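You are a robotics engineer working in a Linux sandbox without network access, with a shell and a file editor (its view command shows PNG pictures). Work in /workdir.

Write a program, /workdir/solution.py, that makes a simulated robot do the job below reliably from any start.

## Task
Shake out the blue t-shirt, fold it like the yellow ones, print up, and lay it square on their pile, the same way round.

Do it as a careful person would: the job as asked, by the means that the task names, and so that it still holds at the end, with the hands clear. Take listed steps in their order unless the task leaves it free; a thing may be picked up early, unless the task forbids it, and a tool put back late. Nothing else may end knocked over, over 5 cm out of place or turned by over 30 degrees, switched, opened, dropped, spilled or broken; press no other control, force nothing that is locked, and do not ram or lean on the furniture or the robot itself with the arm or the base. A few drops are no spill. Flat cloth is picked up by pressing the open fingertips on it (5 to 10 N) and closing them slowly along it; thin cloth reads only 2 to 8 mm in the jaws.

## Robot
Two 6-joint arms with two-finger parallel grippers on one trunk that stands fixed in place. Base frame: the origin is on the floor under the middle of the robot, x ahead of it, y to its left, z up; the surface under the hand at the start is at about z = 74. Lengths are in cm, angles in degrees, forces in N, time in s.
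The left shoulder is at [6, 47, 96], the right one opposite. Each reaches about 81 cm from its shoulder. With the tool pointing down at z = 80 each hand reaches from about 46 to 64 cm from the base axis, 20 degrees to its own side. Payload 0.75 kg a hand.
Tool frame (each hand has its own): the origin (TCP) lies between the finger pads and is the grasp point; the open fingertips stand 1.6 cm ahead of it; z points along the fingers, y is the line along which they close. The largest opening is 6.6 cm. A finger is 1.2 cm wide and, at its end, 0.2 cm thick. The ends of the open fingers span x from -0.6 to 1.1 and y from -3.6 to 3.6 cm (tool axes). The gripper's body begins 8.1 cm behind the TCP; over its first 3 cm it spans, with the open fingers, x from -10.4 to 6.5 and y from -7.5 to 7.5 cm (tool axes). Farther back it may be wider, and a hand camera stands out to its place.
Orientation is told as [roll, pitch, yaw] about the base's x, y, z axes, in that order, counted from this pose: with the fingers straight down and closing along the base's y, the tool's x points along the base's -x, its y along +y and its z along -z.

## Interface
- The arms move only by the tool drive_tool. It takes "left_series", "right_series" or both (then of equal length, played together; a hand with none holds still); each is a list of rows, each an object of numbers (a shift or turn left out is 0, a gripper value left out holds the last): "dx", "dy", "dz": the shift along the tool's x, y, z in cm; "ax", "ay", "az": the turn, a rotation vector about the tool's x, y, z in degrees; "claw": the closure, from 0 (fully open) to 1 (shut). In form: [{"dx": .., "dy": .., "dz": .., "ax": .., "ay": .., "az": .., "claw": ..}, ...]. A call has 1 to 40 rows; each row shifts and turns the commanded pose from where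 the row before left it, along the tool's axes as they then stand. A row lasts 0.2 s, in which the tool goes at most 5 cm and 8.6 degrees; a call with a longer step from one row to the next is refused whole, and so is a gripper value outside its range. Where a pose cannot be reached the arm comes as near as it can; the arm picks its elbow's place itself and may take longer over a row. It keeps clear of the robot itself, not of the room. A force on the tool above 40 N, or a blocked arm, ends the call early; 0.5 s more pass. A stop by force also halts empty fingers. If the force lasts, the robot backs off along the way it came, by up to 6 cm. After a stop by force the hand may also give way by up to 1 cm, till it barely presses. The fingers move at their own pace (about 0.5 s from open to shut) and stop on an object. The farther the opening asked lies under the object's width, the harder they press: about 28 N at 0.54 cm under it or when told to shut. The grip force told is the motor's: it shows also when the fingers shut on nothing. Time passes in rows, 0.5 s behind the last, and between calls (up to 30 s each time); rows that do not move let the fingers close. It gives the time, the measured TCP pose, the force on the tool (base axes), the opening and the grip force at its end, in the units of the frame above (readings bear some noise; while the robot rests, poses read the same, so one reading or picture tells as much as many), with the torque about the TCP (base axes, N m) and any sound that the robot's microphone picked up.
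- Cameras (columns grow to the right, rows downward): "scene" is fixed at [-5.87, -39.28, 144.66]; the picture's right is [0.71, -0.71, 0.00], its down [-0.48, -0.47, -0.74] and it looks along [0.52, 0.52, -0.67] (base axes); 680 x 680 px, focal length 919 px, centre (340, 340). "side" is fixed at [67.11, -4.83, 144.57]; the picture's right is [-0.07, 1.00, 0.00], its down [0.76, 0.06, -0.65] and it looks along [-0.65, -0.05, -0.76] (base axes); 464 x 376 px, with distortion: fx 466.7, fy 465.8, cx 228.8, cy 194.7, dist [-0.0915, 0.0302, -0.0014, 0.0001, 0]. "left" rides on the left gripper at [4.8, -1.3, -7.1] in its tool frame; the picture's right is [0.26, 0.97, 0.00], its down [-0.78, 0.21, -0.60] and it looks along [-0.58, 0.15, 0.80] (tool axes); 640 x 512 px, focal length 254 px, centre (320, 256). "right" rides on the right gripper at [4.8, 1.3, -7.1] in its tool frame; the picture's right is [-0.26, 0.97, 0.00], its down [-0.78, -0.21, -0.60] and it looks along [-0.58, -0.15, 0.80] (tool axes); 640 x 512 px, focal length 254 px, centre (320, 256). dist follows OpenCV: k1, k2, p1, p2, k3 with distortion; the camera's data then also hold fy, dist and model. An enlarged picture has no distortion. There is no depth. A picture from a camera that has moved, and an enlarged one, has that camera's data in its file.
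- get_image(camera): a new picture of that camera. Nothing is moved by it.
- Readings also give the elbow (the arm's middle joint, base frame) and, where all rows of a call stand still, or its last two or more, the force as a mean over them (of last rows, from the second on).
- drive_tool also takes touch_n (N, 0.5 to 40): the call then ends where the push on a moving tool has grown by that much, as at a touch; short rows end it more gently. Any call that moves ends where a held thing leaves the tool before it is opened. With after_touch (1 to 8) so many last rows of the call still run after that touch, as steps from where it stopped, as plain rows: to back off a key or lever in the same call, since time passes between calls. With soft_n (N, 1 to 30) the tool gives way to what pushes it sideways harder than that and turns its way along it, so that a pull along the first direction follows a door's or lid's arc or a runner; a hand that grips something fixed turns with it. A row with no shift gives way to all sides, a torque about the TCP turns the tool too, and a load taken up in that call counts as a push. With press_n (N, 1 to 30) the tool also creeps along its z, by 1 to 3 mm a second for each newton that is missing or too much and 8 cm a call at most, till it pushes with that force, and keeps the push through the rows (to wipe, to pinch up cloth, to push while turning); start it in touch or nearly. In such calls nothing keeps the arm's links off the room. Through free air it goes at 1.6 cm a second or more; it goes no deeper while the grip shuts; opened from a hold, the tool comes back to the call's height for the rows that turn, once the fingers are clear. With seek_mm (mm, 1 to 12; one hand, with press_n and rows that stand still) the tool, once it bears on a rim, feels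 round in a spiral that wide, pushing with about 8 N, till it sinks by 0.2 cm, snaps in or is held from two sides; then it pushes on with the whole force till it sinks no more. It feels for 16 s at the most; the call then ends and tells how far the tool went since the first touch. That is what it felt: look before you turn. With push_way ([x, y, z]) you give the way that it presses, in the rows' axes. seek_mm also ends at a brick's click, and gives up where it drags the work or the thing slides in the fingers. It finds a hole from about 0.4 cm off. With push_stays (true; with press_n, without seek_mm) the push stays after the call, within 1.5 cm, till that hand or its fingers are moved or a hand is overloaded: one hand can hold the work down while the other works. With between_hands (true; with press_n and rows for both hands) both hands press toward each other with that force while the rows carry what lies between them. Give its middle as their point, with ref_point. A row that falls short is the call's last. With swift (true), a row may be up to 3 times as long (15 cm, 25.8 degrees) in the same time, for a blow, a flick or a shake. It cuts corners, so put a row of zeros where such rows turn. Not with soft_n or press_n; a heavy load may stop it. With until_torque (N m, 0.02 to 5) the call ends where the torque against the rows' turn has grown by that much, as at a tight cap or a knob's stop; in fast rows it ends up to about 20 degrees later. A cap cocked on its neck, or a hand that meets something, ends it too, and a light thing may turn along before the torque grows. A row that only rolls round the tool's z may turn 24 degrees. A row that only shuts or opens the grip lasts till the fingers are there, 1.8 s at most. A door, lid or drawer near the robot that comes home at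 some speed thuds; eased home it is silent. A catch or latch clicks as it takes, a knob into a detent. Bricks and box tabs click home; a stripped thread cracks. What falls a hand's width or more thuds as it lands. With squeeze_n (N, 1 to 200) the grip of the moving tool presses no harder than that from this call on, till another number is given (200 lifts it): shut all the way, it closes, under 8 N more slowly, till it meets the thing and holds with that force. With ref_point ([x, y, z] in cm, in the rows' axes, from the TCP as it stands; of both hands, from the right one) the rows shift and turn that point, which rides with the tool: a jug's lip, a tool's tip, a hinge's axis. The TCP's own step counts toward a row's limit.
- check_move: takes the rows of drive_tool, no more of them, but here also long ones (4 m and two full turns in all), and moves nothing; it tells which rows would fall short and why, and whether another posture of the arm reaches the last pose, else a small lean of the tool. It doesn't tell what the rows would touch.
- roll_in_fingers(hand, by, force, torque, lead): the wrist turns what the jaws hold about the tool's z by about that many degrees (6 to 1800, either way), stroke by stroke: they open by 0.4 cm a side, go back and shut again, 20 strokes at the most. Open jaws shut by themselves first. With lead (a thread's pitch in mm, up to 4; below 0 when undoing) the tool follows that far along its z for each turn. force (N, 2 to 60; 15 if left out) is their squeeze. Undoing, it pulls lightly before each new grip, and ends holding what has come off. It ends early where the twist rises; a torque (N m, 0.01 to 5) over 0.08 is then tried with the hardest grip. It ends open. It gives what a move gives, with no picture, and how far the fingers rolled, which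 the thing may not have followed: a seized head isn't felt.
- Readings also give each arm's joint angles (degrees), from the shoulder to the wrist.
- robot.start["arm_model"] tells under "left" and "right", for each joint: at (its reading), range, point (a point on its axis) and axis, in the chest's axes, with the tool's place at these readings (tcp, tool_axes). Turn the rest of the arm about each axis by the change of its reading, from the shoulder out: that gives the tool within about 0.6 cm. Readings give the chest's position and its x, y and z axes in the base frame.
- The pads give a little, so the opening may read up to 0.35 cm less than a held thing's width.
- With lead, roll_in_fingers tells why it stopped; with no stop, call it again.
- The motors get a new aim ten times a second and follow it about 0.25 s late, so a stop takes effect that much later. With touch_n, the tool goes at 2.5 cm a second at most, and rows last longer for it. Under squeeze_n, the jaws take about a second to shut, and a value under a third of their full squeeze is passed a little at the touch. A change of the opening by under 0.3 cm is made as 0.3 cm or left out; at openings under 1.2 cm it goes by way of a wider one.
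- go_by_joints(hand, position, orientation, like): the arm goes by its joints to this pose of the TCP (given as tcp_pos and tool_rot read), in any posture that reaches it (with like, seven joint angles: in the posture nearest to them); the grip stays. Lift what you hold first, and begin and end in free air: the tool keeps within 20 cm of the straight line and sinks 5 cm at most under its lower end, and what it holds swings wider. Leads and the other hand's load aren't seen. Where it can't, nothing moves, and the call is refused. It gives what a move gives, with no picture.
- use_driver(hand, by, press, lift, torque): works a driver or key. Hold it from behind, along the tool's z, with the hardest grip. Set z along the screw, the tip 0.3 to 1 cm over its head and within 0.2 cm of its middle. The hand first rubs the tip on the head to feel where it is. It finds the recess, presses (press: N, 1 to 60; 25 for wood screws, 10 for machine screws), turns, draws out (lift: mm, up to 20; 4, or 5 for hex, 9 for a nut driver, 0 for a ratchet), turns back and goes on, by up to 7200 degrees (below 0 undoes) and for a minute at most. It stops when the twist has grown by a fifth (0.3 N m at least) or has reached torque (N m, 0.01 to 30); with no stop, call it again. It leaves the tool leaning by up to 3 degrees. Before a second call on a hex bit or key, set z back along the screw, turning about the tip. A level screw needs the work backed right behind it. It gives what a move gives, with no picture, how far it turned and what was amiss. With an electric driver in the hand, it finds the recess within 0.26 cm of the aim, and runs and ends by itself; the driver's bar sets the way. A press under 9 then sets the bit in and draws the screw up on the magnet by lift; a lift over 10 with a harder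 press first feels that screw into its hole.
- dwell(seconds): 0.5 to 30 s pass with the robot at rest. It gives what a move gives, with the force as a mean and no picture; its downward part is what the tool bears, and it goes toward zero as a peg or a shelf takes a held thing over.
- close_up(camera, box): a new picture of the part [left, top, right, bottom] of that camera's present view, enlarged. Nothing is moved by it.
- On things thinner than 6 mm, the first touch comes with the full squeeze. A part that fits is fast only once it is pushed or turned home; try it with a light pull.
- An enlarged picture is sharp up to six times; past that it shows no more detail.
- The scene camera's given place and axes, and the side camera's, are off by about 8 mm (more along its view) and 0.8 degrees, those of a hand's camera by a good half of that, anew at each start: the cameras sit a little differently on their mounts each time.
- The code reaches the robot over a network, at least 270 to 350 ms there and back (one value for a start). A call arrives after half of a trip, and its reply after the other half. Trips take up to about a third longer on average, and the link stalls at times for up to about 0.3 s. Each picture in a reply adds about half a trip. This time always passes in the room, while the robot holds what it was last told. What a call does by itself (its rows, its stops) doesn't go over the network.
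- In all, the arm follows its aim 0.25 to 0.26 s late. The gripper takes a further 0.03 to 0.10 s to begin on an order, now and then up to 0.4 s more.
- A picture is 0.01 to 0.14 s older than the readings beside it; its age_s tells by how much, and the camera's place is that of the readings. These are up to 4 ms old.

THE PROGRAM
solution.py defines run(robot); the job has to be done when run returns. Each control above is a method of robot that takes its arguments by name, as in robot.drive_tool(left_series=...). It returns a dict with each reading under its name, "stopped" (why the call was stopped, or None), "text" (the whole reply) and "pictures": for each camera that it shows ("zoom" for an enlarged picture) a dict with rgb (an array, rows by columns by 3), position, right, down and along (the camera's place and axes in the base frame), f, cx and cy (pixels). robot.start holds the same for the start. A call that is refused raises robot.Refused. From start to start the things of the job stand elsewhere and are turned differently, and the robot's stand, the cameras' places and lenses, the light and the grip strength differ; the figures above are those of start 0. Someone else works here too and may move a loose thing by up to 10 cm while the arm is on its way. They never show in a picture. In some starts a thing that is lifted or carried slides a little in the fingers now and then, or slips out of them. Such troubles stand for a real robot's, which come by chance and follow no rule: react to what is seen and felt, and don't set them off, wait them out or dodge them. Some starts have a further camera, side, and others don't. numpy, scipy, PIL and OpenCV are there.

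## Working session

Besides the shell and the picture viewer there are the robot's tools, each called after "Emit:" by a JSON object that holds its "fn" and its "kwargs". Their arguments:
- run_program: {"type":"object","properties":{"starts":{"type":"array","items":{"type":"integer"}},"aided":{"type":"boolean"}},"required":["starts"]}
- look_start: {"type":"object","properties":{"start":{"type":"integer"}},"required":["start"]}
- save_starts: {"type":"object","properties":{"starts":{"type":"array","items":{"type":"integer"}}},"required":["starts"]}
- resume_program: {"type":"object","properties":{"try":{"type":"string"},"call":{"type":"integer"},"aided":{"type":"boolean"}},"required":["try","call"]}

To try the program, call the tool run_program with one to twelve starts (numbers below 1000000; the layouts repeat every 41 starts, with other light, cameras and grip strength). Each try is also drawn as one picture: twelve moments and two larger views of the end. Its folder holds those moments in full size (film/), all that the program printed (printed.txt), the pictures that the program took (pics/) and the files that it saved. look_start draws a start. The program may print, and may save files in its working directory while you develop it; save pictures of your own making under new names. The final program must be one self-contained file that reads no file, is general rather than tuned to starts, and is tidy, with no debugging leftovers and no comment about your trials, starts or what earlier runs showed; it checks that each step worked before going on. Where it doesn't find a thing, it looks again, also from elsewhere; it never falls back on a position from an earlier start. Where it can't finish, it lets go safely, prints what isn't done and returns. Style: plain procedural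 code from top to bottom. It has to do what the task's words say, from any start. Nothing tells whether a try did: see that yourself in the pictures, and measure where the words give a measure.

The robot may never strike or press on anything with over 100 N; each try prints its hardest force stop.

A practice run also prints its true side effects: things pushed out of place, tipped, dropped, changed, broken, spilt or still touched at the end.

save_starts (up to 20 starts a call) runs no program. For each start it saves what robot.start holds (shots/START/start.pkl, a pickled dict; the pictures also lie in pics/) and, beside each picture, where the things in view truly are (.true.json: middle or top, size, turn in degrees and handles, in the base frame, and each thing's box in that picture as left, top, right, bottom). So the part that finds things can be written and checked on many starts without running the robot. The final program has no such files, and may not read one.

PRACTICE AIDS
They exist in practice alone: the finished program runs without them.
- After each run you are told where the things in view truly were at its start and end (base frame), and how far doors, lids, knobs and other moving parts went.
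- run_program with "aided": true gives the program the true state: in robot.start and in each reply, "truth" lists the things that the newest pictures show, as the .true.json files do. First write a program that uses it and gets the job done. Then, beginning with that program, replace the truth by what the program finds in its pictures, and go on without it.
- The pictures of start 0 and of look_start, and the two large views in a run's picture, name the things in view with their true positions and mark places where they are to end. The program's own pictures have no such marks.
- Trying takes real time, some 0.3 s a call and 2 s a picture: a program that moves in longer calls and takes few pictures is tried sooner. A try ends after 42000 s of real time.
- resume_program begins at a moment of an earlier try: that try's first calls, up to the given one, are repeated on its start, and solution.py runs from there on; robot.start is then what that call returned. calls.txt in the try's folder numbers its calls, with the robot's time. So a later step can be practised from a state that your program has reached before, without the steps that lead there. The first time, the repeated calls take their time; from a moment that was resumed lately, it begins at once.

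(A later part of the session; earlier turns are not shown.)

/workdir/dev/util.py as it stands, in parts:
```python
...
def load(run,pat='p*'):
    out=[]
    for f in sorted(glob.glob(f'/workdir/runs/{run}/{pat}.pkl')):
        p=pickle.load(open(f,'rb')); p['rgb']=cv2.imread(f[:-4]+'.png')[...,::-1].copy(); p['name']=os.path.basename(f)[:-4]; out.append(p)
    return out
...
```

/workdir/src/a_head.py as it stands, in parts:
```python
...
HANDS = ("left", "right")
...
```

```bash
cd /workdir; cat src/d_cal.py src/f_grip.py dev/tracer.py dev/e3.py dev/build.sh dev/lib.py
```

```text
# ---------------------------------------------------------------- cameras

OFFSET_SPREAD = np.array([1.2, 0.5, 0.5, 2.5, 2.0, 2.5, 0.4, 0.4, 0.4, 0.35, 0.35, 0.35])


def as_view(hand, picture, reading):
    """A hand's picture with its camera's place in the tool's axes and the joint angles."""
    place, frame = np.array(reading[hand + "_tcp_pos"]), tool_axes(reading[hand + "_tool_rot"])
    u, _, v = np.linalg.svd(np.array([picture["right"], picture["down"], picture["along"]]).T)
    return SimpleNamespace(hand=hand, rgb=picture["rgb"], q=read_joints(hand, reading), f=picture["f"],
                           centre=np.array([picture["cx"], picture["cy"]]) - 0.5,
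                           mount=frame.T @ (picture["position"] - place), mount_axes=frame.T @ u @ v)


def camera_pose(view, offset=None):
    offset = S.offset[view.hand] if offset is None else offset
    place, frame = forward(view.hand, view.q + offset[:6])
    return place + frame @ (view.mount + offset[9:]), frame @ turn(offset[6:9]) @ view.mount_axes


def find_fingers(views):
    """Pixels that stay dark in all of a hand's views are its own open fingers."""
    brightest = np.max([cv2.blur(v.rgb.astype(np.float32), (3, 3)).max(2) for v in views], axis=0)
    dark = cv2.morphologyEx((brightest < 0.62 * np.median(brightest[:150])).astype(np.uint8),
                            cv2.MORPH_OPEN, np.ones((3, 3)))
    labels = ndimage.label(dark)[0]
    rim = np.r_[labels[-1], labels[250:, 0], labels[250:, -1]]
    return cv2.dilate(np.isin(labels, rim[rim > 0]).astype(np.uint8), np.ones((9, 9))) > 0


def match_views(views):
    """Pairs of rays to the same feature: the views' numbers and the rays in the cameras' axes."""
    sift, found = cv2.SIFT_create(contrastThreshold=0.015), []
    for view in views:
        gray = cv2.cvtColor(np.ascontiguousarray(view.rgb), cv2.COLOR_RGB2GRAY)
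        keys, marks = sift.detectAndCompute(gray, (~S.fingers[view.hand]).astype(np.uint8))
        pixels = np.array([key.pt for key in keys]) - 0.25
        found.append(((pixels - view.centre) / view.f, np.sqrt(marks / marks.sum(1)[:, None])))
    pairs = []
    for i, (spots_i, marks_i) in enumerate(found):
        for j, (spots_j, marks_j) in enumerate(found[:i]):
            unlike = 2 - 2 * marks_i @ marks_j.T
            best, second = np.partition(unlike, 1, axis=1)[:, :2].T
            partner = unlike.argmin(1)
            sure = (best < 0.55 * second) & (unlike.argmin(0)[partner] == np.arange(len(partner)))
            a, b = spots_i[sure], spots_j[partner[sure]]
            if len(a) < 12:
                continue
            agree = cv2.findEssentialMat(a, b, np.eye(3), cv2.RANSAC, 0.999, 1.0 / views[i].f)[1]
            if agree is not None and agree.sum() >= 10:
                pairs += [(i, j, *unit([*p, 1]), *unit([*r, 1])) for p, r, ok in zip(a, b, agree) if ok]
    pairs = np.array(pairs).reshape(-1, 8)
    return pairs[:, 0].astype(int), pairs[:, 1].astype(int), pairs[:, 2:5], pairs[:, 5:]


def calibrate(views):
    """Fit the joints' zero errors and the cameras' mounts, so that matched rays meet, and
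    those that meet near the table's top meet on it. Returns whether the fit is good."""
    S.fingers = {hand: find_fingers([v for v in views if v.hand == hand]) for hand in HANDS}
    first, second, rays_a, rays_b = match_views(views)

    def misses(x):
        offsets = dict(zip(HANDS, x.reshape(2, -1) * OFFSET_SPREAD))
        places, frames = map(np.array, zip(*[camera_pose(v, offsets[v.hand]) for v in views]))
        a = np.einsum("nij,nj->ni", frames[first], rays_a)
        b = np.einsum("nij,nj->ni", frames[second], rays_b)
        span = places[first] - places[second]
        across_a, across_b = np.cross(span, a), np.cross(span, b)
        skew = (across_a * b).sum(1) / np.sqrt((across_a ** 2 + across_b ** 2).sum(1) + 1e-9)
        crossing = np.cross(a, b)
        sine = np.linalg.norm(crossing, axis=1) + 1e-9
        depth = -(across_b * crossing).sum(1) / sine ** 2
        return skew * views[0].f, places[first] + depth[:, None] * a, sine

    x = np.zeros(2 * len(OFFSET_SPREAD))
    for tolerance in (12.0, 12.0, 4.0, 4.0, 1.5, 1.5, 0.6, 0.6, 0.6, 0.6):
        skew, points, sine = misses(x)
        on_table = ((sine > 0.2) & (np.abs(points[:, 2] - TABLE) < 1.0) & (tolerance < 1)
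                    & (np.abs(points[:, 0] - 60) < 35) & (np.abs(points[:, 1]) < 50))
        errors = []
        for nudge in np.vstack([0 * x, 1e-3 * np.eye(len(x))]):
            skew, points, _ = misses(x + nudge)
            errors.append(np.r_[skew, 1.5 * (points[on_table, 2] - TABLE)])
        error, slope = errors[0], (np.array(errors[1:]) - errors[0]).T / 1e-3
        weighed = slope.T / (1 + (error / tolerance) ** 2) / 0.6 ** 2
        x -= np.linalg.solve(weighed @ slope + np.eye(len(x)), weighed @ error + x)
    S.offset = dict(zip(HANDS, x.reshape(2, -1) * OFFSET_SPREAD))
    fits = np.abs(misses(x)[0]) < 0.7
    trace("calibration", len(first), fits.mean(), on_table.sum(), np.median(points[on_table, 2]), S.offset)
    return fits.sum() > 300 and fits.mean() > 0.6


# ---------------------------------------------------------------- gripping

BODY = np.array([[x, y * side, z] for side in (-1, 1) for x, y, z in
                 [(3.5, 7.5, -8.1), (-3.5, 7.5, -8.1), (6.5, 3.0, -6.0), (-10.4, 3.0, -8.1), (0.0, 6.5, -4.0)]])
STAND_FRONT, STAND_TOP = 18.0, 84.0


def body_clear(place, frame):
    """Whether the gripper's body keeps off the table and the robot's own stand."""
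    corners = place + BODY @ frame.T
    return bool(np.all(corners[:, 2] > np.where(corners[:, 0] < STAND_FRONT + 1.2, STAND_TOP + 1.5, TABLE + 1.5)))


def grip_frame(hand, places, across, slack=20.0):
    """Tool axes that close about along `across` with both fingertips level, leaning as little
    as it takes to reach all the places."""
    outward = bearing(places[0] - S.shoulder[hand])
    choices = [(abs(lean) + 0.6 * abs(off) + 0.03 * abs(wrap(yaw - outward)), lean, yaw)
               for off in np.linspace(-slack, slack, 2 * int(slack // 10) + 1)
               for yaw in bearing(across) + off + np.array([-90, 90]) for lean in range(-36, 37, 3)]
    for _, lean, yaw in sorted(choices):
        frame = tool_axes([0, lean, yaw])
        tcps = [place - TIP * frame[:, 2] for place in places]
        if all(body_clear(tcp, frame) and reaches(hand, tcp, frame) for tcp in tcps):
            return frame
    return None


def tips_at(place, frame, gap=None):
    """The pose that has the middle between the fingertips at this place."""
    return pose(place - TIP * frame[:, 2], frame, gap)


def pinch(grips, press=0.5):
    """Take the cloth's edge. A grip gives the spot where the inner finger presses on the cloth,
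    the way out to the edge, the opening and the tool's axes. The inner finger stays where it is
    while the outer one closes along the table."""
    def leg(height, share=1.0, **more):
        poses = {}
        for hand, g in grips.items():
            out = g.frame[:2, 1] * np.sign(g.frame[:2, 1] @ g.out)
            gap = g.gap * share
            poses[hand] = tips_at(above(g.spot + out * (0.5 * g.gap * (1 - g.stay) + g.stay * gap / 2), g.height + height), g.frame, gap)
        return {**poses, **more}

    move(leg(12.0), leg(2.5))
    trim(grips)
    move(leg(0.7), leg(-press), leg(-press))
    move(leg(-press, 0.0, rows=4), leg(-press + 0.2, 0.0))
    return {hand: width(hand) > 0.12 for hand in grips}


import os, time, pickle
T = SimpleNamespace(t0=time.time(), n=0, k=0, last=time.time())
np.set_printoptions(suppress=True, linewidth=250, precision=2)
def start_id():
    try: return int(os.getcwd().split('start')[-1].split('_')[0])
    except Exception: return -1
def blue():
    for t in (S.reading.get('truth') or []):
        if 'blue' in t['name']: T.blue = t
    return getattr(T, 'blue', None)
def trace(*a, reading=False, view=None, image=None, data=None):
    s = ' '.join(('%.2f' % x) if isinstance(x, float) else str(x) for x in a)
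    if reading or view is not None: T.n += 1
    if reading:
        r = S.reading
        s = '#%d %s real %.0f t %.1f %s' % (T.n, s, time.time() - T.t0, r['time_s'], r['stopped'] or '')
        for h in HANDS:
            p, f = true_pose(h)
            s += '\n      %s goal %s err %s tilt %.0f F %s w %.2f' % (h[0], S.goal[h][0].round(1), (p - S.goal[h][0]).round(1), np.degrees(np.arccos(min(-f[2, 2], 1))), r[h + '_ft_force'], r[h + '_grip_width'])
        for k in r:
            if 'reach' in k or 'sound' in k or 'heard' in k: s += '\n      !! %s %s' % (k, r[k])
        b = blue()
        if b: s += '\n      own %s neck %s open %s' % (b.get('own_corners'), b.get('neck'), b.get('lies_open'))
    if view is not None:
        s = '#%d %s' % (T.n, s)
        cv2.imwrite('v%03d.png' % T.n, view.rgb[..., ::-1])
        with open('v%03d.pkl' % T.n, 'wb') as f:
            pickle.dump(({k: v for k, v in vars(view).items() if k != 'rgb'}, S.offset, S.reading.get('truth')), f)
    if image is not None:
        T.k += 1
        cv2.imwrite('i%03d_%s.jpg' % (T.n, a[0]), np.ascontiguousarray(image[..., ::-1]))
    if data is not None:
        with open('d%03d_%s.pkl' % (T.n, a[0]), 'wb') as f: pickle.dump(data, f)
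    with open('trace.txt', 'a') as f: f.write(s + '\n')
def film(tag):
    for c in ('scene',):
        p = S.robot.get_image(camera=c)['pictures'][c]; T.n += 1
        trace(tag, image=p['rgb'])

def calibrate_views():
    for h in HANDS: anchor(h)
    views=[]
    for x,y,z,yaw in [(33,25,117,-20),(36,17,105,20),(50,18,95,0),(50,22,108,-70),(45,22,110,-150),(40,35,118,-90)]:
        move({h:upright(h,(x,y*SIDE[h],z),yaw) for h in HANDS})
        views+=[snap(h) for h in HANDS]
    calibrate(views)
    S.goal={h:(*forward(h,inverse(h,*S.aim[h])+S.offset[h][:6]),JAW) for h in HANDS}
def views(c,over=True):
    for dx,dy,z in((-10,30,115),(10,32,112)):
        move({h:upright(h,(c[0]+dx,c[1]+dy*SIDE[h],z),-90) for h in HANDS})
        for h in HANDS: snap(h)
def G(spot,out,gap,frame,stay=1.0): return SimpleNamespace(spot=np.array(spot),out=unit(out),gap=gap,frame=frame,height=0.0,stay=stay)
def run(robot):
    wake(robot); k=STARTS.index(start_id()); calibrate_views()
    b=blue(); own=np.array(b['own_corners'])[:,:2]; c=np.array(b['centre'])[:2]
    views(c)
    a=bearing(own[3]-own[2])-bearing(np.array([34.0-38.1,-0.6+20.7])); Q=turn(UP*a)[:2,:2]
    M=lambda p: own[2]+Q@(np.array(p)-[38.1,-20.7])
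    if k%2==0: A=(M([39.2,-20.6]),Q@heading(-110))
    else: A=(M([41.3,-19.0]),Q@heading(-62))
    B=(M([33.6,-0.4]),Q@heading(98))
    grips={}
    for h,(sp,out) in(('right',A),('left',B)):
        grips[h]=G(sp,out,3.5,grip_frame(h,[above(sp,0),above(sp,12)],out),stay=1.0 if k<8 else 0.5)
    move({h:pose(S.goal[h][0]*[1,1,0]+[0,0,100]) for h in HANDS})
    held=pinch(grips,press=[0.4,0.8][k//2%2]); trace('held',held)
    y0=-6
    def both(x,half,z,**m):
        leg={}
        for h in HANDS:
            p=np.array([x,y0+SIDE[h]*half,z],float); leg[h]=pose(p,leaning(h,p,base[h]))
        return {**leg,**m}
    base={}
    for h in HANDS:
        f=grips[h].frame; yaw=bearing(f[:2,1])-90
        base[h]=tool_axes([0,0,0 if abs(wrap(yaw))<90 else 180])
    move({h:pose(S.goal[h][0]+8*UP) for h in HANDS},both(42,17,112))
    if k%3==0:
        move(both(42,24,112,step=0.5),touch_n=[4,8][k//3%2]); half=abs(S.goal['left'][0][1]-S.goal['right'][0][1])/2-0.3
        trace('half',half, S.reading['text'])
    else:
        half=[0,19,20.5][k%3]; move(both(42,half,112,step=1.5))
    film('hang')
    v=k//3
    if v in(0,1):
        move(both(42,half,104,step=14),both(42,half,116,step=14),both(42,half,104,step=14),both(42,half,116,step=14),both(42,half,112,step=14),swift=True)
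    else:
        move(both(52,half,112,step=14),both(38,half,112,step=14),both(52,half,112,step=14),both(38,half,112,step=14),swift=True)
    if v in(0,2):
        move(both(60,half,108),both(60,half,106,rows=2))
        film('far')
        move(both(50,half,90,step=4),both(36,half,80,step=4),both(29,half,77.5,step=3))
    else:
        move(both(32,half,108,step=5),both(56,half,110,step=12),both(56,half,96,step=14),both(44,half,84,step=9),both(36,half,80,step=4),both(29,half,77.5,step=3),swift=True)
    move({h:pose(S.goal[h][0]+0.3*UP,None,4.0) for h in HANDS}|{'rows':2},{h:pose(S.goal[h][0]+[0,SIDE[h]*3,14],None,JAW) for h in HANDS})
    views([45,y0])
    move({'right':upright('right',(42,-8,120),90)}); snap('right')
STARTS=[0,2,4,6,10,11,13,15,17,18,19,27]
#!/bin/bash
# usage: build.sh experiment.py
cd /workdir; cat src/[a-y]_*.py dev/tracer.py "$@" > solution.py; python3 -m py_compile solution.py && wc -l solution.py
import os, sys, glob, pickle, json, time
def _src(parts): return ''.join(open(f).read() for f in sorted(glob.glob('/workdir/src/*.py')) if os.path.basename(f)[0] in parts)
for _f in sorted(glob.glob('/workdir/src/[a-y]_*.py')): exec(compile(open(_f).read(),_f,'exec'))
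np.set_printoptions(suppress=True,linewidth=200,precision=2)
def trace(*a,**k): print(*a)
from util import load, grid
def setup(s):
    st=pickle.load(open(f'/workdir/shots/{s%41 if s%41<40 else 0}/start.pkl','rb')); read_arms(st); S.offset={h:np.zeros(12) for h in HANDS}; return st
def loadv(run):
    out={}
    for f in sorted(glob.glob(f'/workdir/runs/{run}/v*.pkl')):
        d,off,truth=pickle.load(open(f,'rb')); v=SimpleNamespace(**d); v.rgb=cv2.imread(f[:-4]+'.png')[...,::-1].copy(); v.truth=truth; v.off=off
        out[int(os.path.basename(f)[1:4])]=v
    return out
def ready(run):
    setup(0); V=loadv(run); L=list(V.values()); S.offset=L[-1].off
    S.fingers={h:find_fingers([v for v in L[:12] if v.hand==h]) for h in HANDS}
    return V
def orth(v,box=(12,82,-50,35),s=6,z=74.2):
    C,R=camera_pose(v); K=np.array([[v.f,0,v.centre[0]],[0,v.f,v.centre[1]],[0,0,1]])
    H=K@R.T@np.array([[0,-1/s,box[1]-C[0]],[-1/s,0,box[3]-C[1]],[0,0,z-C[2]]]); size=(int((box[3]-box[2])*s),int((box[1]-box[0])*s))
    return cv2.warpPerspective(v.rgb,H,size,flags=cv2.WARP_INVERSE_MAP|cv2.INTER_LINEAR)
```

View /workdir/v/a.jpg

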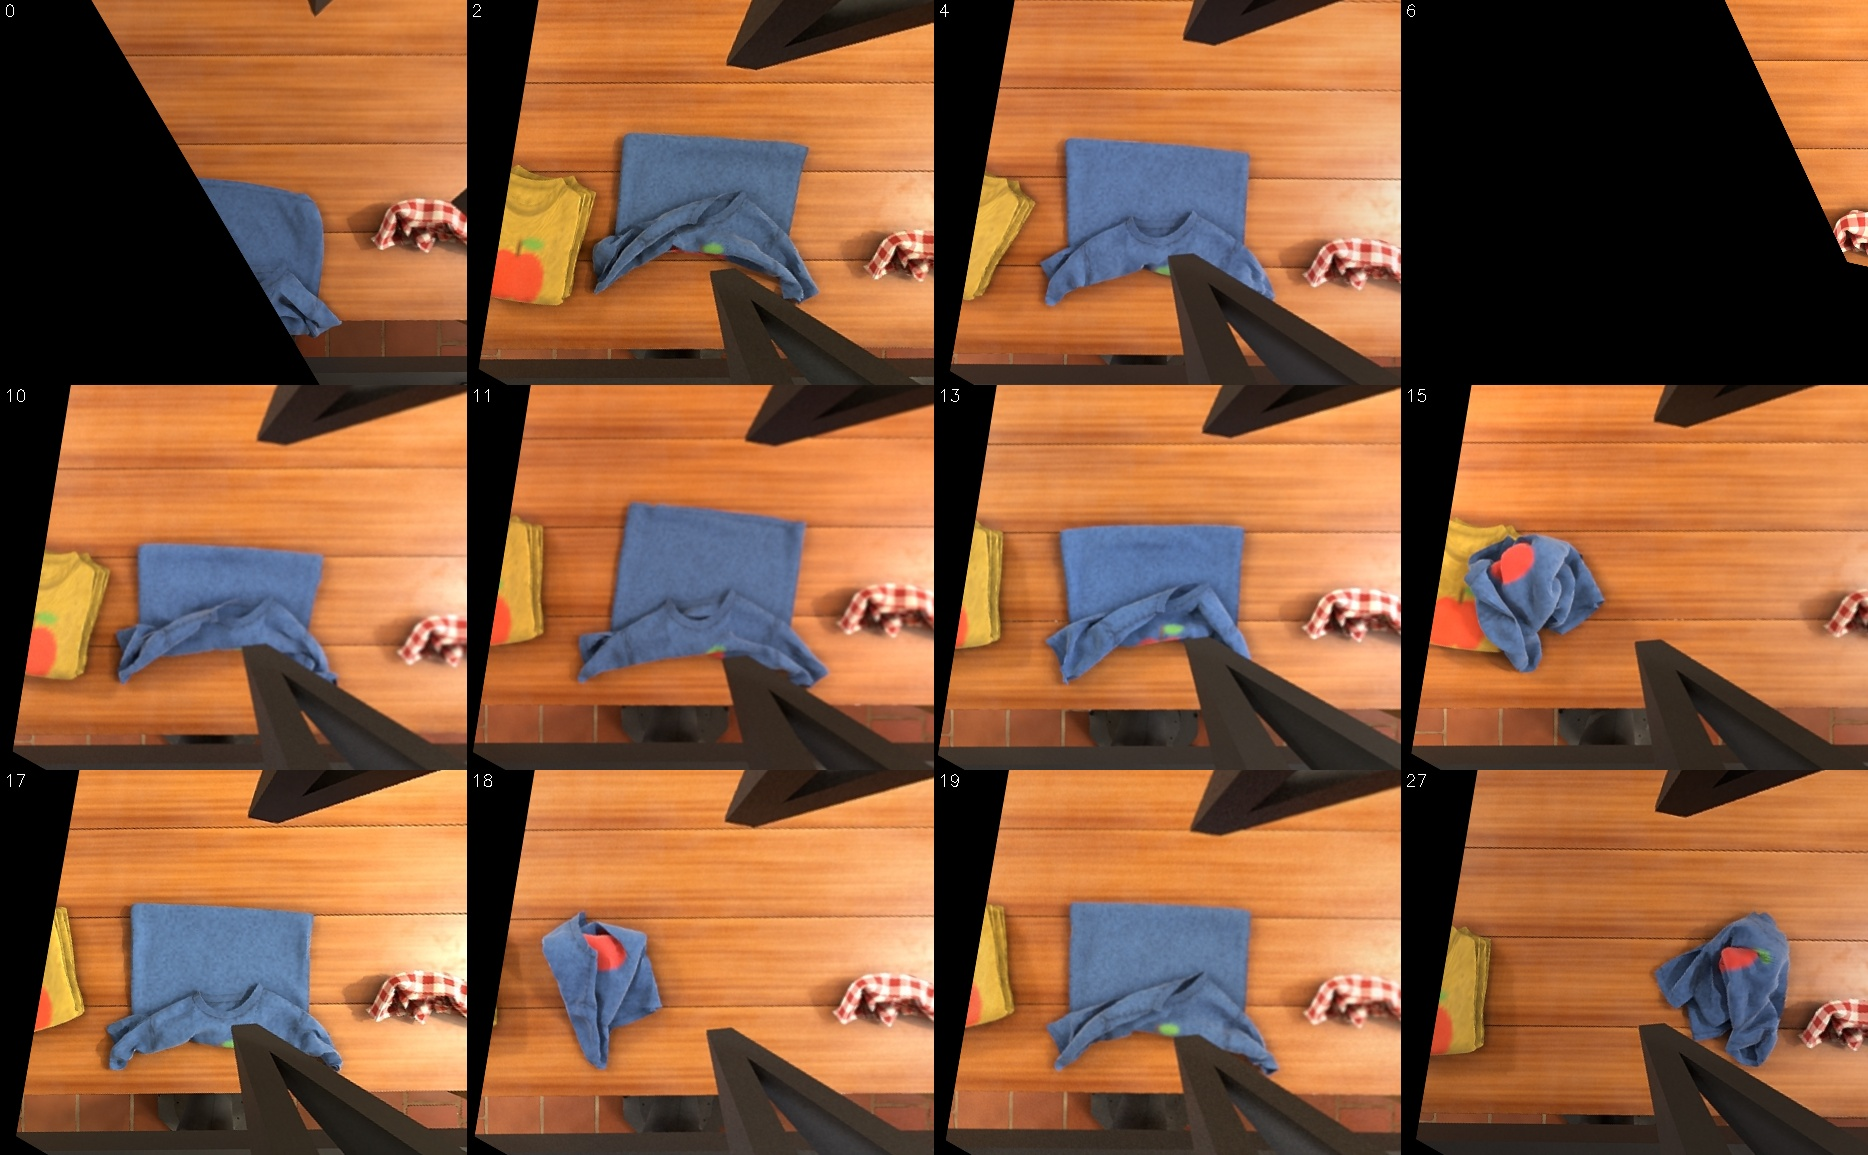

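View /workdir/start0/pics/000_scene.png

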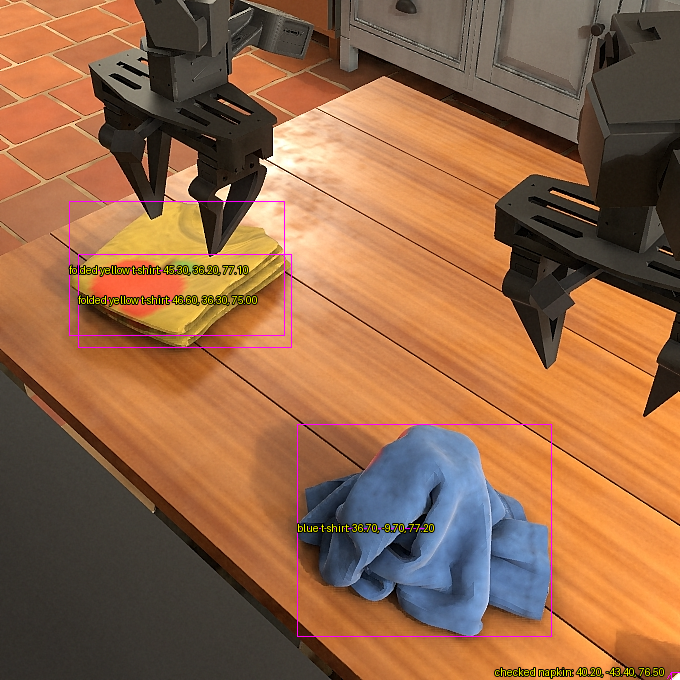

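```bash
cd /workdir; cat runs/005_start4/trace.txt | tail -60; ls runs/005_start4 runs/005_start4/film; cat runs/005_start4/calls.txt | tail -30; cat shots/0/pics/*left*.true.json | head -80
```

```text
#27 move 3 real 130 t 34.5 
      l goal [ 42.5  28.1 100. ] err [-0.1  0.1 -1.3] tilt 2 F [5.2, -3.3, 1.8] w 6.61
      r goal [ 42.5 -35.9 100. ] err [ 0.1 -0.1 -0.4] tilt 1 F [3.9, 0.5, 2.2] w 6.61
      own [[24.6, -3.2, 74.1], [31.9, -3.5, 74.1], [36.0, -14.4, 74.1], [28.2, 4.5, 74.1]] neck [40.5, -7.4, 74.5] open 0.21
#28 move 17 real 148 t 38.8 
      l goal [27.2  6.3 78.1] err [-0.   0.1 -0.3] tilt 0 F [0.8, -1.2, 2.0] w 3.49
      r goal [ 36.8 -15.8  78.1] err [-0.1 -0.2 -0. ] tilt 0 F [1.8, 0.9, 2.1] w 3.46
      own [[24.6, -3.2, 74.1], [31.9, -3.5, 74.1], [36.0, -14.4, 74.1], [28.2, 4.5, 74.1]] neck [40.5, -7.4, 74.5] open 0.21
#29 move 3 real 197 t 40.4 
      l goal [27.2  6.3 74.8] err [ 0.2 -0.3  1. ] tilt 1 F [-3.6, 6.0, 20.6] w 3.38
      r goal [ 36.8 -15.8  74.8] err [0.1 0.1 1. ] tilt 1 F [-4.9, -5.8, 20.0] w 3.35
      own [[24.6, -3.2, 74.1], [31.9, -3.5, 74.1], [36.3, -14.1, 74.1], [28.4, 4.0, 74.0]] neck [40.5, -7.4, 74.5] open 0.2
#30 move 5 real 317 t 42.2 
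      l goal [27.7  4.7 75. ] err [ 0.2 -0.2  0.8] tilt 1 F [-3.2, 7.9, 18.5] w 0.25
      r goal [ 37.1 -14.1  75. ] err [0.5 0.  0.8] tilt 1 F [-5.0, -7.3, 16.6] w 0.16
      own [[24.6, -3.2, 74.1], [31.9, -3.5, 74.1], [36.6, -13.9, 74.1], [28.5, 4.0, 74.0]] neck [40.5, -7.4, 74.5] open 0.2
held {'right': True, 'left': True}
#31 move 10 real 463 t 45.2 
      l goal [ 42.  11. 112.] err [-0.  -0.2 -1.1] tilt 6 F [-7.5, 5.4, -5.4] w 0.23
      r goal [ 42. -23. 112.] err [-0.   0.3 -0.8] tilt 1 F [-7.5, -4.9, -6.9] w 0.16
      own [[47.5, 8.4, 76.8], [46.5, -19.9, 76.9], [43.1, -22.9, 109.1], [42.4, 10.4, 107.7]] neck [52.8, -7.9, 94.7] open 0.32
#32 move 3 real 508 t 46.8 
      l goal [ 42.   14.5 112. ] err [ 0.5 -0.7 -2.3] tilt 1 F [5.4, -6.5, 1.8] w 0.23
      r goal [ 42.  -26.5 112. ] err [ 0.3  0.6 -1.8] tilt 2 F [8.5, 4.6, 4.2] w 0.16
      own [[42.3, 8.9, 75.0], [40.9, -21.2, 75.2], [43.4, -26.2, 108.1], [42.7, 13.4, 106.6]] neck [47.9, -7.1, 93.8] open 0.24
hang
#34 move 5 real 599 t 50.6 
      l goal [ 42.   14.5 112. ] err [-0.  -0.4 -0.5] tilt 2 F [0.9, -0.8, 1.4] w 0.23
      r goal [ 42.  -26.5 112. ] err [-0.1  0.3 -1.3] tilt 2 F [6.1, 4.5, 4.0] w 0.16
      own [[41.9, 10.6, 76.6], [40.9, -20.0, 76.0], [43.1, -26.4, 108.4], [42.3, 13.7, 108.5]] neck [47.0, -6.4, 95.0] open 0.23
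#35 move 7 real 640 t 52.9 
      l goal [ 60.   14.5 106. ] err [-0.2 -0.2 -1.2] tilt 27 F [-10.1, 5.8, -4.1] w 0.23
      r goal [ 60.  -26.5 106. ] err [ 0.   0.2 -1.3] tilt 13 F [-9.3, -3.1, -4.2] w 0.16
      own [[53.7, 11.1, 74.2], [54.0, -20.2, 74.7], [61.1, -26.4, 100.8], [61.2, 13.7, 101.7]] neck [64.7, -6.1, 88.0] open 0.29
far
#37 move 13 real 736 t 56.9 
      l goal [29.  14.5 77.5] err [-0.1  0.5 -1.4] tilt 2 F [4.2, -4.7, -2.0] w 0.23
      r goal [ 29.  -26.5  77.5] err [-0.3 -0.3 -0.9] tilt 2 F [4.6, 2.8, -3.3] w 0.16
      own [[54.4, 10.6, 74.2], [50.5, -21.3, 74.2], [29.8, -27.3, 75.0], [29.6, 14.2, 74.3]] neck [42.7, -6.6, 74.6] open 0.59
#38 move 6 real 782 t 59.0 
      l goal [29.  17.5 91.5] err [-0.6  0.3 -1.8] tilt 2 F [0.0, -0.9, -3.5] w 6.57
      r goal [ 29.  -29.5  91.5] err [-0.6 -0.3 -1.4] tilt 2 F [-1.1, 0.1, -4.2] w 6.55
      own [[54.4, 10.6, 74.2], [50.5, -21.3, 74.2], [29.2, -26.4, 75.4], [29.2, 12.4, 74.7]] neck [42.6, -6.6, 74.6] open 0.59
#39 move 12 real 790 t 62.4 
      l goal [ 35.  24. 115.] err [-0.1 -0.2 -0.5] tilt 1 F [-5.0, 3.5, -5.8] w 6.57
      r goal [ 35. -36. 115.] err [-0.   0.1 -0.4] tilt 1 F [-5.6, -0.8, -5.3] w 6.55
      own [[54.4, 10.6, 74.2], [50.5, -21.3, 74.2], [29.2, -26.4, 75.4], [29.2, 12.4, 74.7]] neck [42.6, -6.6, 74.6] open 0.59
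#40 snap left
#41 snap right
#42 move 5 real 799 t 65.9 
      l goal [ 55.  26. 112.] err [ 0.2 -0.1 -1. ] tilt 12 F [4.7, -2.1, 2.9] w 6.57
      r goal [ 55. -38. 112.] err [ 0.2  0.1 -1.6] tilt 2 F [-5.9, -0.4, -4.1] w 6.55
      own [[54.4, 10.6, 74.2], [50.5, -21.3, 74.2], [29.2, -26.4, 75.4], [29.2, 12.4, 74.7]] neck [42.6, -6.6, 74.6] open 0.59
#43 snap left
#44 snap right
#45 move 23 real 814 t 72.5 
      l goal [ 55.  26. 112.] err [ 0.3 -0.1 -1.3] tilt 12 F [3.2, -1.0, 2.8] w 6.57
      r goal [ 42.  -8. 120.] err [ 0.4  0.  -0.8] tilt 27 F [-5.2, -7.3, -6.0] w 6.55
      own [[54.4, 10.6, 74.2], [50.5, -21.3, 74.2], [29.2, -26.4, 75.4], [29.2, 12.4, 74.7]] neck [42.6, -6.6, 74.6] open 0.59
#46 snap right
runs/005_start4:
calls.txt
film
film.png
i033_hang.jpg
i036_far.jpg
pics
printed.txt
solution.py
trace.txt
v004.pkl
v004.png
v005.pkl
v005.png
v007.pkl
v007.png
v008.pkl
v008.png
v010.pkl
v010.png
v011.pkl
v011.png
v013.pkl
v013.png
v014.pkl
v014.png
v016.pkl
v016.png
v017.pkl
v017.png
v019.pkl
v019.png
v020.pkl
v020.png
v022.pkl
v022.png
v023.pkl
v023.png
v025.pkl
v025.png
v026.pkl
v026.png
v040.pkl
v040.png
v041.pkl
v041.png
v043.pkl
v043.png
v044.pkl
v044.png
v046.pkl
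v046.png

runs/005_start4/film:
00_0s.png
01_7s.png
02_19s.png
03_29s.png
04_35s.png
05_40s.png
06_47s.png
07_53s.png
08_53s.png
09_59s.png
10_73s.png
11_73s.png
17 18.9 s get_image
18 21.7 s drive_tool
19 22.1 s get_image
20 22.6 s get_image
21 28.8 s drive_tool
22 29.1 s get_image
23 29.7 s get_image
24 31.8 s drive_tool
25 32.1 s get_image
26 32.7 s get_image
27 34.5 s drive_tool
28 38.8 s drive_tool
29 40.4 s drive_tool
30 42.2 s drive_tool
31 45.2 s drive_tool
32 46.8 s drive_tool
33 47.1 s get_image
34 50.6 s drive_tool
35 52.9 s drive_tool
36 53.2 s get_image
37 56.9 s drive_tool
38 59.0 s drive_tool
39 62.4 s drive_tool
40 62.7 s get_image
41 63.3 s get_image
42 65.9 s drive_tool
43 66.2 s get_image
44 66.8 s get_image
45 72.5 s drive_tool
46 72.9 s get_image
{"time_s": 0.0, "things": [{"name": "blue t-shirt", "centre": [36.7, -9.7, 77.2], "corners": [[33.3, 2.0, 74.3], [28.9, -1.6, 74.4], [37.3, -22.4, 74.8], [44.6, -17.1, 74.2]], "top_z": 85.1, "own_corners": [[29.1, -7.5, 74.1], [36.2, -9.2, 74.1], [38.1, -20.7, 74.1], [34.0, -0.6, 74.1]], "lies_open": 0.21, "neck": [43.9, -14.6, 74.5], "box": [76, 78, 266, 199]}, {"name": "checked napkin", "centre": [40.2, -43.4, 76.5], "corners": [[36.1, -32.9, 76.1], [34.6, -52.5, 76.0], [40.0, -54.7, 77.2], [43.7, -34.9, 77.1]], "top_z": 81.3, "own_corners": [[38.0, -43.2, 75.2], [38.1, -31.9, 74.4], [40.0, -54.7, 77.2], [36.7, -49.5, 74.0]], "lies_open": 0.19}, {"name": "folded yellow t-shirt", "centre": [45.3, 36.2, 77.1], "size": [18.9, 22.9, 2.1], "yaw": -76.0, "tilt": 0, "foot_top_z": [76.1, 78.2], "box": [381, 219, 511, 315]}, {"name": "folded yellow t-shirt", "centre": [46.6, 36.3, 75.0], "size": [18.9, 22.9, 2.1], "yaw": -79.0, "tilt": 0, "foot_top_z": [73.8, 76.2], "box": [374, 215, 478, 303]}]}
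```

```bash
cd /workdir; grep -v "own \[" runs/005_start13/trace.txt | sed -n '/^#31/,/^#39/p' | cut -c1-420; cat dev/mock.py dev/util.py
```

```text
#31 move 9 real 416 t 44.7 
      l goal [ 42.  11. 112.] err [ 0.  -0.5 -1.1] tilt 7 F [-6.3, 7.3, -5.1] w 0.24
      r goal [ 42. -23. 112.] err [-0.   0.3 -1.6] tilt 2 F [-4.1, -1.4, -4.5] w 0.22
#32 move 14 real 458 t 46.1 stopped in row 2 (left hand): the force on the tool changed by as much as was asked; the commanded pose now lies on the row's line, as far along as the tool got
      l goal [ 42.  18. 112.] err [ 0.1 -7.3 -1. ] tilt 6 F [-5.8, 7.6, -6.4] w 0.24
      r goal [ 42. -30. 112.] err [-0.   7.1 -1.3] tilt 2 F [-2.4, -2.4, -3.3] w 0.22
half 16.47 time_s: 46.1
left_tcp_pos: [42.03, 10.4, 111.19]
left_tool_rot: [-3.5, -6.2, -0.8]
left_ft_force: [-5.8, 7.6, -6.4]
left_moment: [-0.16, -0.07, -0.03]
left_grip_width: 0.24
left_finger_force: 20.7
left_joint angles: [46.2, 36.6, 0.0, 24.6, -2.0, 111.9, 44.2]
left_elbow: [21.69, 30.62, 116.51]
right_tcp_pos: [41.97, -23.06, 110.69]
right_tool_rot: [-1.7, 1.9, 1.5]
right_ft_force: [-2.4, -2.4, -3.3]
right_moment: [0.04, -0.08, 0.0]
right_grip_width: 0.22
right_finger_force: 19.0
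right_joint angles: [33.9, 18.6, 0.0, 55.7, -0.5, 108.2, 32.1]
right_elbow: [18.59, -38.51, 122.5]
left joints allow a turn about the tool's z of: [210.0, -130.0]
right joints allow a turn about the tool's z of: [140.0, -200.0]
chest position: [-0.0, -0.01, 95.99]
chest axes: [[1.0, 0.0, 0.0], [0.0, 1.0, 0.0], [0.0, 0.0, 1.0]]
stopped in row 2 (left hand): the force on the tool changed by as much as was asked; the commanded pose now lies on the row's line, as far along as the tool got
hang
#34 move 7 real 531 t 49.5 
      l goal [ 38.   10.5 112. ] err [ 0.7 -0.2 -1.3] tilt 1 F [7.4, -8.5, 4.4] w 0.24
      r goal [ 38.  -22.5 112. ] err [ 0.7  0.5 -0.4] tilt 0 F [4.4, 4.2, 4.6] w 0.22
#35 move 7 real 575 t 51.7 
      l goal [ 60.   10.5 106. ] err [ 0.2 -0.  -1.7] tilt 33 F [8.2, -6.4, 4.3] w 0.24
      r goal [ 60.  -22.5 106. ] err [-0.1  0.   0.1] tilt 20 F [-12.1, -5.7, -5.3] w 0.22
far
#37 move 13 real 670 t 55.7 
      l goal [29.  10.5 77.5] err [ 0.   0.7 -0.8] tilt 2 F [3.8, -5.7, -2.8] w 0.23
      r goal [ 29.  -22.5  77.5] err [ 0.4  0.  -0.4] tilt 1 F [3.9, 3.6, -2.5] w 0.22
#38 move 6 real 714 t 57.7 
      l goal [29.  13.5 91.5] err [-0.4  0.5 -1. ] tilt 2 F [0.5, -0.2, -3.3] w 6.60
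      r goal [ 29.  -25.5  91.5] err [-0.2  0.2 -1. ] tilt 1 F [-1.0, -1.0, -4.0] w 6.59
#39 move 12 real 722 t 61.1 
"""Kinematic stand-in for the robot: checks limits and that the code runs."""
import sys, os, pickle, json, glob, numpy as np, importlib.util
def make(mod,s):
    st=pickle.load(open(f'/workdir/shots/{s}/start.pkl','rb')); th=[]
    for f in glob.glob(f'/workdir/shots/{s}/pics/*true.json'): th+=json.load(open(f))['things']
    st['truth']=th
    class Rb:
        class Refused(Exception): pass
        start=st; t=0
        P={h:(np.array(st[h+'_tcp_pos']),mod.tool_axes(st[h+'_tool_rot'])) for h in mod.HANDS}; W={h:6.6 for h in mod.HANDS}
        def rd(self):
            r=dict(st); r['time_s']=self.t
            for h,(p,f) in self.P.items():
                r[h+'_tcp_pos']=p.round(2).tolist(); r[h+'_tool_rot']=mod.Rotation.from_matrix(f@mod.TOOL_DOWN).as_euler('xyz',degrees=True).tolist(); r[h+'_grip_width']=max(self.W[h],.4)
            return r
        def drive_tool(self,swift=False,**k):
            m=3 if swift else 1
            for h in mod.HANDS:
                rows=k.get(h+'_series')
                if not rows: continue
                assert len(rows)<=40; n=len(rows)
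                for r in rows:
                    p,f=self.P[h]; d=np.array([r['dx'],r['dy'],r['dz']]); a=np.array([r['ax'],r['ay'],r['az']])
                    assert np.linalg.norm(d)<=5*m and np.linalg.norm(a)<=8.6*m,r
                    q0=mod.inverse(h,p,f); self.P[h]=(p+f@d,f@mod.turn(a)); self.W[h]=6.6*(1-r['claw']); q=mod.inverse(h,*self.P[h])
                    if abs(q-q0).max()>25*m: print('JUMP',h,q0,q)
            self.t+=.2*n+.85
            return self.rd()
        def go_by_joints(self,hand,position,orientation,like): self.P[hand]=(np.array(position),mod.tool_axes(orientation)); return self.rd()
        def get_image(self,camera): self.t+=.5; return {'pictures':{camera:st['pictures'][camera]}}
        def dwell(self,seconds): return self.rd()
    return Rb()
if __name__=='__main__':
    for s in map(int,sys.argv[1:]):
        d=f'/tmp/mock_start{s}'; os.system(f'rm -rf {d}'); os.makedirs(d); os.chdir(d)
        sp=importlib.util.spec_from_file_location('sol','/workdir/solution.py'); mod=importlib.util.module_from_spec(sp); sp.loader.exec_module(mod)
        mod.calibrate=lambda v:True
        r=make(mod,s%41); mod.run(r); print(s,'ok',round(r.t,1))
import sys; sys.path.insert(0,'/workdir/dev')
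from base import *
import glob
def load(run,pat='p*'):
    out=[]
    for f in sorted(glob.glob(f'/workdir/runs/{run}/{pat}.pkl')):
        p=pickle.load(open(f,'rb')); p['rgb']=cv2.imread(f[:-4]+'.png')[...,::-1].copy(); p['name']=os.path.basename(f)[:-4]; out.append(p)
    return out
def camR(p):
    u,_,v=np.linalg.svd(np.array([p['right'],p['down'],p['along']]).T); return u@v
def grid(ims,n,path,size=None,labels=None):
    ims=[i if i.ndim==3 else np.dstack([i]*3) for i in ims]
    if size: ims=[cv2.resize(i,(size,int(size*i.shape[0]/i.shape[1])),interpolation=cv2.INTER_AREA) for i in ims]
    H=max(i.shape[0] for i in ims); W=max(i.shape[1] for i in ims)
    ims=[np.pad(i,((0,H-i.shape[0]),(0,W-i.shape[1]),(0,0))) for i in ims]
    if labels:
        for i,l in zip(ims,labels): cv2.putText(i,str(l),(4,16),0,0.55,(0,0,0),3); cv2.putText(i,str(l),(4,16),0,0.55,(255,255,255),1)
    while len(ims)%n: ims.append(np.zeros_like(ims[0]))
    cv2.imwrite(path,np.vstack([np.hstack(ims[i:i+n]) for i in range(0,len(ims),n)])[...,::-1])
def ortho(p,R=None,C=None,z=74.,box=(10,115,-75,60),s=5):
    R=camR(p) if R is None else R; C=p['position'] if C is None else C
    K=np.array([[p['f'],0,p['cx']-.5],[0,p['f'],p['cy']-.5],[0,0,1]])
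    A=np.array([[0,-1/s,box[1]-C[0]],[-1/s,0,box[3]-C[1]],[0,0,z-C[2]]])
    H=K@R.T@A; size=(int((box[3]-box[2])*s),int((box[1]-box[0])*s))
    o=cv2.warpPerspective(p['rgb'],H,size,flags=cv2.WARP_INVERSE_MAP|cv2.INTER_LINEAR)
    u,v=np.meshgrid(np.arange(size[0]),np.arange(size[1])); o[H[2,0]*u+H[2,1]*v+H[2,2]<=0]=0
    return o
```

```bash
cd /workdir; for s in 0 6; do grep -v "own \[" runs/005_start$s/trace.txt | sed -n '/^#3[4-9]/,$p' | cut -c1-330 | head -32; echo; done; grep -c '!!' runs/005*/trace.txt
```

```text
#34 move 5 real 509 t 49.3 
      l goal [ 42.   10.5 112. ] err [-0.1 -0.2  3.9] tilt 15 F [-4.4, 3.2, -2.4] w 0.20
      r goal [ 42.  -22.5 112. ] err [-0.6  0.7  4.7] tilt 2 F [-7.2, -6.5, -7.3] w 0.22
      !! left hand out of reach, approached as far as the arm can row 2 (row 2: the arm is stretched; short by 1.0 cm and 1.0 degrees)
#35 move 7 real 537 t 50.8 
      l goal [ 60.   10.5 106. ] err [-7.4 -0.6  7.3] tilt 31 F [2.7, -2.3, 1.5] w 0.20
      r goal [ 60.  -22.5 106. ] err [-8.1  0.6  8.5] tilt 15 F [-5.4, -2.9, -3.7] w 0.22
      !! right hand out of reach, approached as far as the arm can row 3 (row 3: the arm is stretched; short by 0.8 cm and 1.0 degrees)
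far
#37 move 13 real 618 t 54.9 
      l goal [29.  10.5 77.5] err [-8.8 -0.4  8.7] tilt 4 F [3.3, -6.4, -1.3] w 0.20
      r goal [ 29.  -22.5  77.5] err [-9.1 -1.6 10.4] tilt 5 F [3.9, 4.3, -1.0] w 0.22
#38 move 6 real 666 t 56.9 
      l goal [29.  13.5 91.5] err [-8.   0.   8.3] tilt 4 F [-0.4, 0.9, -3.7] w 6.60
      r goal [ 29.  -25.5  91.5] err [-8.9 -1.3  9.8] tilt 5 F [-0.3, 0.2, -3.1] w 6.56
#39 move 12 real 701 t 60.1 
      l goal [ 35.  24. 115.] err [-7.4 -0.7  7.2] tilt 3 F [-4.4, 4.7, -8.1] w 6.60
      r goal [ 35. -36. 115.] err [-8.6  1.5  6.7] tilt 4 F [-4.6, -1.3, -6.4] w 6.56
      !! right hand out of reach, approached as far as the arm can row 11 (row 11: joint 5 at its end (1 is at the shoulder); short by 2.1 cm and 7.0 degrees)
#40 snap left
#41 snap right
#42 move 5 real 712 t 63.0 
      l goal [ 55.  26. 112.] err [-8.1  1.6  6. ] tilt 10 F [-8.3, 3.7, -6.7] w 6.60
      r goal [ 55. -38. 112.] err [-10.4  -3.5   5.5] tilt 2 F [-7.5, -0.5, -6.1] w 6.56
#43 snap left
#44 snap right
#45 move 23 real 727 t 68.3 
      l goal [ 55.  26. 112.] err [-7.9  1.7  6. ] tilt 10 F [-5.5, 2.7, -3.3] w 6.60
      r goal [ 42.  -8. 120.] err [ -0.2 -11.3   2.2] tilt 16 F [-2.2, -2.4, -1.4] w 6.56
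      !! right hand out of reach, approached as far as the arm can row 16 (row 16: joint 5 at its end (1 is at the shoulder); short by 0.9 cm and 4.0 degrees)
#46 snap right

#34 move 5 real 566 t 48.1 
      l goal [ 42.   10.9 112. ] err [ 0.2 -0.2  3.1] tilt 13 F [-2.4, 2.8, -2.0] w 0.22
      r goal [ 42.  -22.9 112. ] err [-0.2  0.1  3.9] tilt 1 F [-7.6, -5.0, -6.8] w 0.00
      !! left hand out of reach, approached as far as the arm can row 4 (row 4: the arm is stretched; short by 1.3 cm and 1.0 degrees)
#35 move 15 real 624 t 50.8 
      l goal [29.  10.9 77.5] err [27.   0.1 36.3] tilt 37 F [-7.3, 6.1, -5.8] w 0.22
      r goal [ 29.  -22.9  77.5] err [23.2  0.1 36.5] tilt 13 F [-3.7, -2.2, -2.3] w 0.00
      !! right hand out of reach, approached as far as the arm can row 6 (row 6: the arm is stretched; short by 3.9 cm and 2.0 degrees)
#36 move 6 real 671 t 52.2 
      l goal [29.  13.9 91.5] err [25.6 -1.5 23.1] tilt 36 F [10.6, -6.2, 6.0] w 4.64
      r goal [ 29.  -25.9  91.5] err [23.1  3.  22.4] tilt 13 F [1.5, 0.5, -0.6] w 4.61
      !! right hand out of reach, approached as far as the arm can row 3 (row 3: the arm is stretched; short by 3.1 cm and 0.0 degrees)
#37 move 12 real 699 t 53.2 
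      l goal [ 35.  24. 115.] err [ 19.3 -10.1   1.2] tilt 36 F [9.0, -5.3, 5.7] w 6.55
      r goal [ 35. -36. 115.] err [17.1 13.1 -1.4] tilt 12 F [-0.6, -0.7, -1.6] w 6.59
      !! right hand out of reach, approached as far as the arm can row 1 (row 1: the arm is stretched; short by 1.8 cm and 6.0 degrees)
#38 snap left
#39 snap right
#40 move 5 real 709 t 56.2 
      l goal [ 55.  26. 112.] err [ 3.   5.6 -5.2] tilt 36 F [8.2, -3.4, 2.9] w 6.55
      r goal [ 55. -38. 112.] err [-3.  -4.5 -3.9] tilt 11 F [9.1, -0.3, 3.7] w 6.59
#41 snap left
#42 snap right
#43 move 23 real 718 t 59.4 
      l goal [ 55.  26. 112.] err [ 3.   5.7 -5.3] tilt 36 F [7.4, -1.6, 1.8] w 6.55
      r goal [ 42.  -8. 120.] err [ 16.9 -31.5  -6.7] tilt 16 F [-2.6, -0.3, -0.7] w 6.59
      !! right hand out of reach, approached as far as the arm can row 7 (row 7: the arm is stretched; short by 0.8 cm and 4.0 degrees)
#44 snap right

runs/005_start0/trace.txt:4
runs/005_start10/trace.txt:0
runs/005_start11/trace.txt:0
runs/005_start13/trace.txt:0
runs/005_start15/trace.txt:0
runs/005_start17/trace.txt:0
runs/005_start18/trace.txt:0
runs/005_start19/trace.txt:0
runs/005_start2/trace.txt:0
runs/005_start27/trace.txt:0
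runs/005_start4/trace.txt:0
runs/005_start6/trace.txt:5
```

```bash
cd /workdir/dev; cat > t6.py <<'E'
from lib import *
rows=[]
H=np.zeros((200,200))
for s in range(40):
    st=pickle.load(open(f'/workdir/shots/{s}/start.pkl','rb')); th={}
    for f in glob.glob(f'/workdir/shots/{s}/pics/*true.json'):
        for t in json.load(open(f))['things']:
            th[t['name']+('U' if t.get('foot_top_z',[0,0])[1]>77 else '')]=t
    p=th.get('folded yellow t-shirtU'); n=th.get('checked napkin'); b=th.get('blue t-shirt')
    if p:
        a=np.radians(p['yaw']); edge=p['centre'][1]-abs(np.sin(a))*9.45-abs(np.cos(a))*11.45
    ne=max(c[1] for c in n['corners']+n['own_corners']) if n else np.nan
    print(s,'pile',p and p['centre'][:2],p and p['yaw'],'edge %.1f napkin %.1f free %.1f'%(edge,ne,edge-ne),n and n['centre'][0],'heap',b and b['centre'][:2]) if s%2==0 or edge-ne<49 else None
    for c in HANDS:
        im=cv2.blur(st['pictures'][c]['rgb'].astype(np.float32),(3,3)).reshape(-1,3)+1; im=im[im.max(1)>50]
        r,g,bb=im.T
        H+=np.histogram2d((bb-r)/(bb+r),(g-r)/(g+r),200,[[-1,1],[-1,1]])[0]
im=(np.log1p(H)/np.log1p(H.max())*255).astype(np.uint8); im=cv2.applyColorMap(cv2.resize(im,(800,800),interpolation=0),cv2.COLORMAP_INFERNO)
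for k in range(0,800,80):
    cv2.line(im,(k,0),(k,800),(90,90,90),1); cv2.line(im,(0,k),(800,k),(90,90,90),1); cv2.putText(im,'%.1f'%(k/400-1),(k,12),0,.4,(255,255,255)); cv2.putText(im,'%.1f'%(k/400-1),(0,k),0,.4,(255,255,255))
cv2.imwrite('/workdir/v/a.jpg',im)
E
python3 t6.py
```

```text
0 pile [45.3, 36.2] -76.0 edge 24.3 napkin -31.9 free 56.2 40.2 heap [36.7, -9.7]
2 pile [40.9, 21.7] -80.0 edge 10.4 napkin -36.9 free 47.3 35.2 heap [32.6, -12.5]
4 pile [41.5, 29.5] -115.0 edge 16.1 napkin -31.9 free 48.0 35.2 heap [32.5, -3.9]
6 pile [45.4, 25.1] -89.0 edge 15.5 napkin -41.9 free 57.4 40.2 heap [37.4, -13.9]
8 pile [41.1, 32.0] -88.0 edge 22.2 napkin -36.9 free 59.1 35.2 heap [32.9, -12.1]
10 pile [40.7, 26.5] -100.0 edge 15.2 napkin -36.9 free 52.1 35.2 heap [32.0, -12.2]
12 pile [46.0, 22.5] -100.0 edge 11.2 napkin -36.9 free 48.1 40.2 heap [36.9, -14.1]
14 pile [45.9, 33.5] -66.0 edge 20.2 napkin -31.9 free 52.1 40.2 heap [39.0, -0.8]
16 pile [40.9, 22.2] -74.0 edge 10.0 napkin -36.9 free 46.9 35.2 heap [35.2, -14.4]
18 pile None None edge 17.6 napkin -31.9 free 49.5 40.2 heap [38.3, -9.4]
20 pile [46.0, 35.1] -70.0 edge 22.3 napkin -31.9 free 54.2 40.2 heap [40.1, -2.7]
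22 pile [45.4, 32.9] -92.0 edge 23.1 napkin -31.9 free 55.0 40.2 heap [41.0, -4.7]
24 pile [41.1, 32.7] -93.0 edge 22.7 napkin -36.9 free 59.6 35.2 heap [31.4, -12.4]
26 pile [40.9, 17.0] -87.0 edge 7.0 napkin -41.9 free 48.9 35.2 heap [35.5, -16.1]
28 pile [41.0, 33.1] -104.0 edge 21.2 napkin -31.9 free 53.1 35.2 heap [31.8, -11.5]
30 pile [40.9, 31.6] -96.0 edge 21.0 napkin -36.9 free 57.9 35.2 heap [32.5, -7.2]
32 pile [40.2, 30.8] -80.0 edge 19.5 napkin -36.9 free 56.4 35.2 heap [33.1, -8.9]
34 pile [45.4, 36.3] -64.0 edge 22.8 napkin -31.9 free 54.7 40.2 heap [41.7, -1.9]
36 pile [45.8, 24.7] -55.0 edge 10.4 napkin -31.9 free 42.3 40.2 heap [37.4, -8.3]
38 pile [45.4, 28.5] -87.0 edge 18.5 napkin -31.9 free 50.4 40.2 heap [38.4, -1.1]
```

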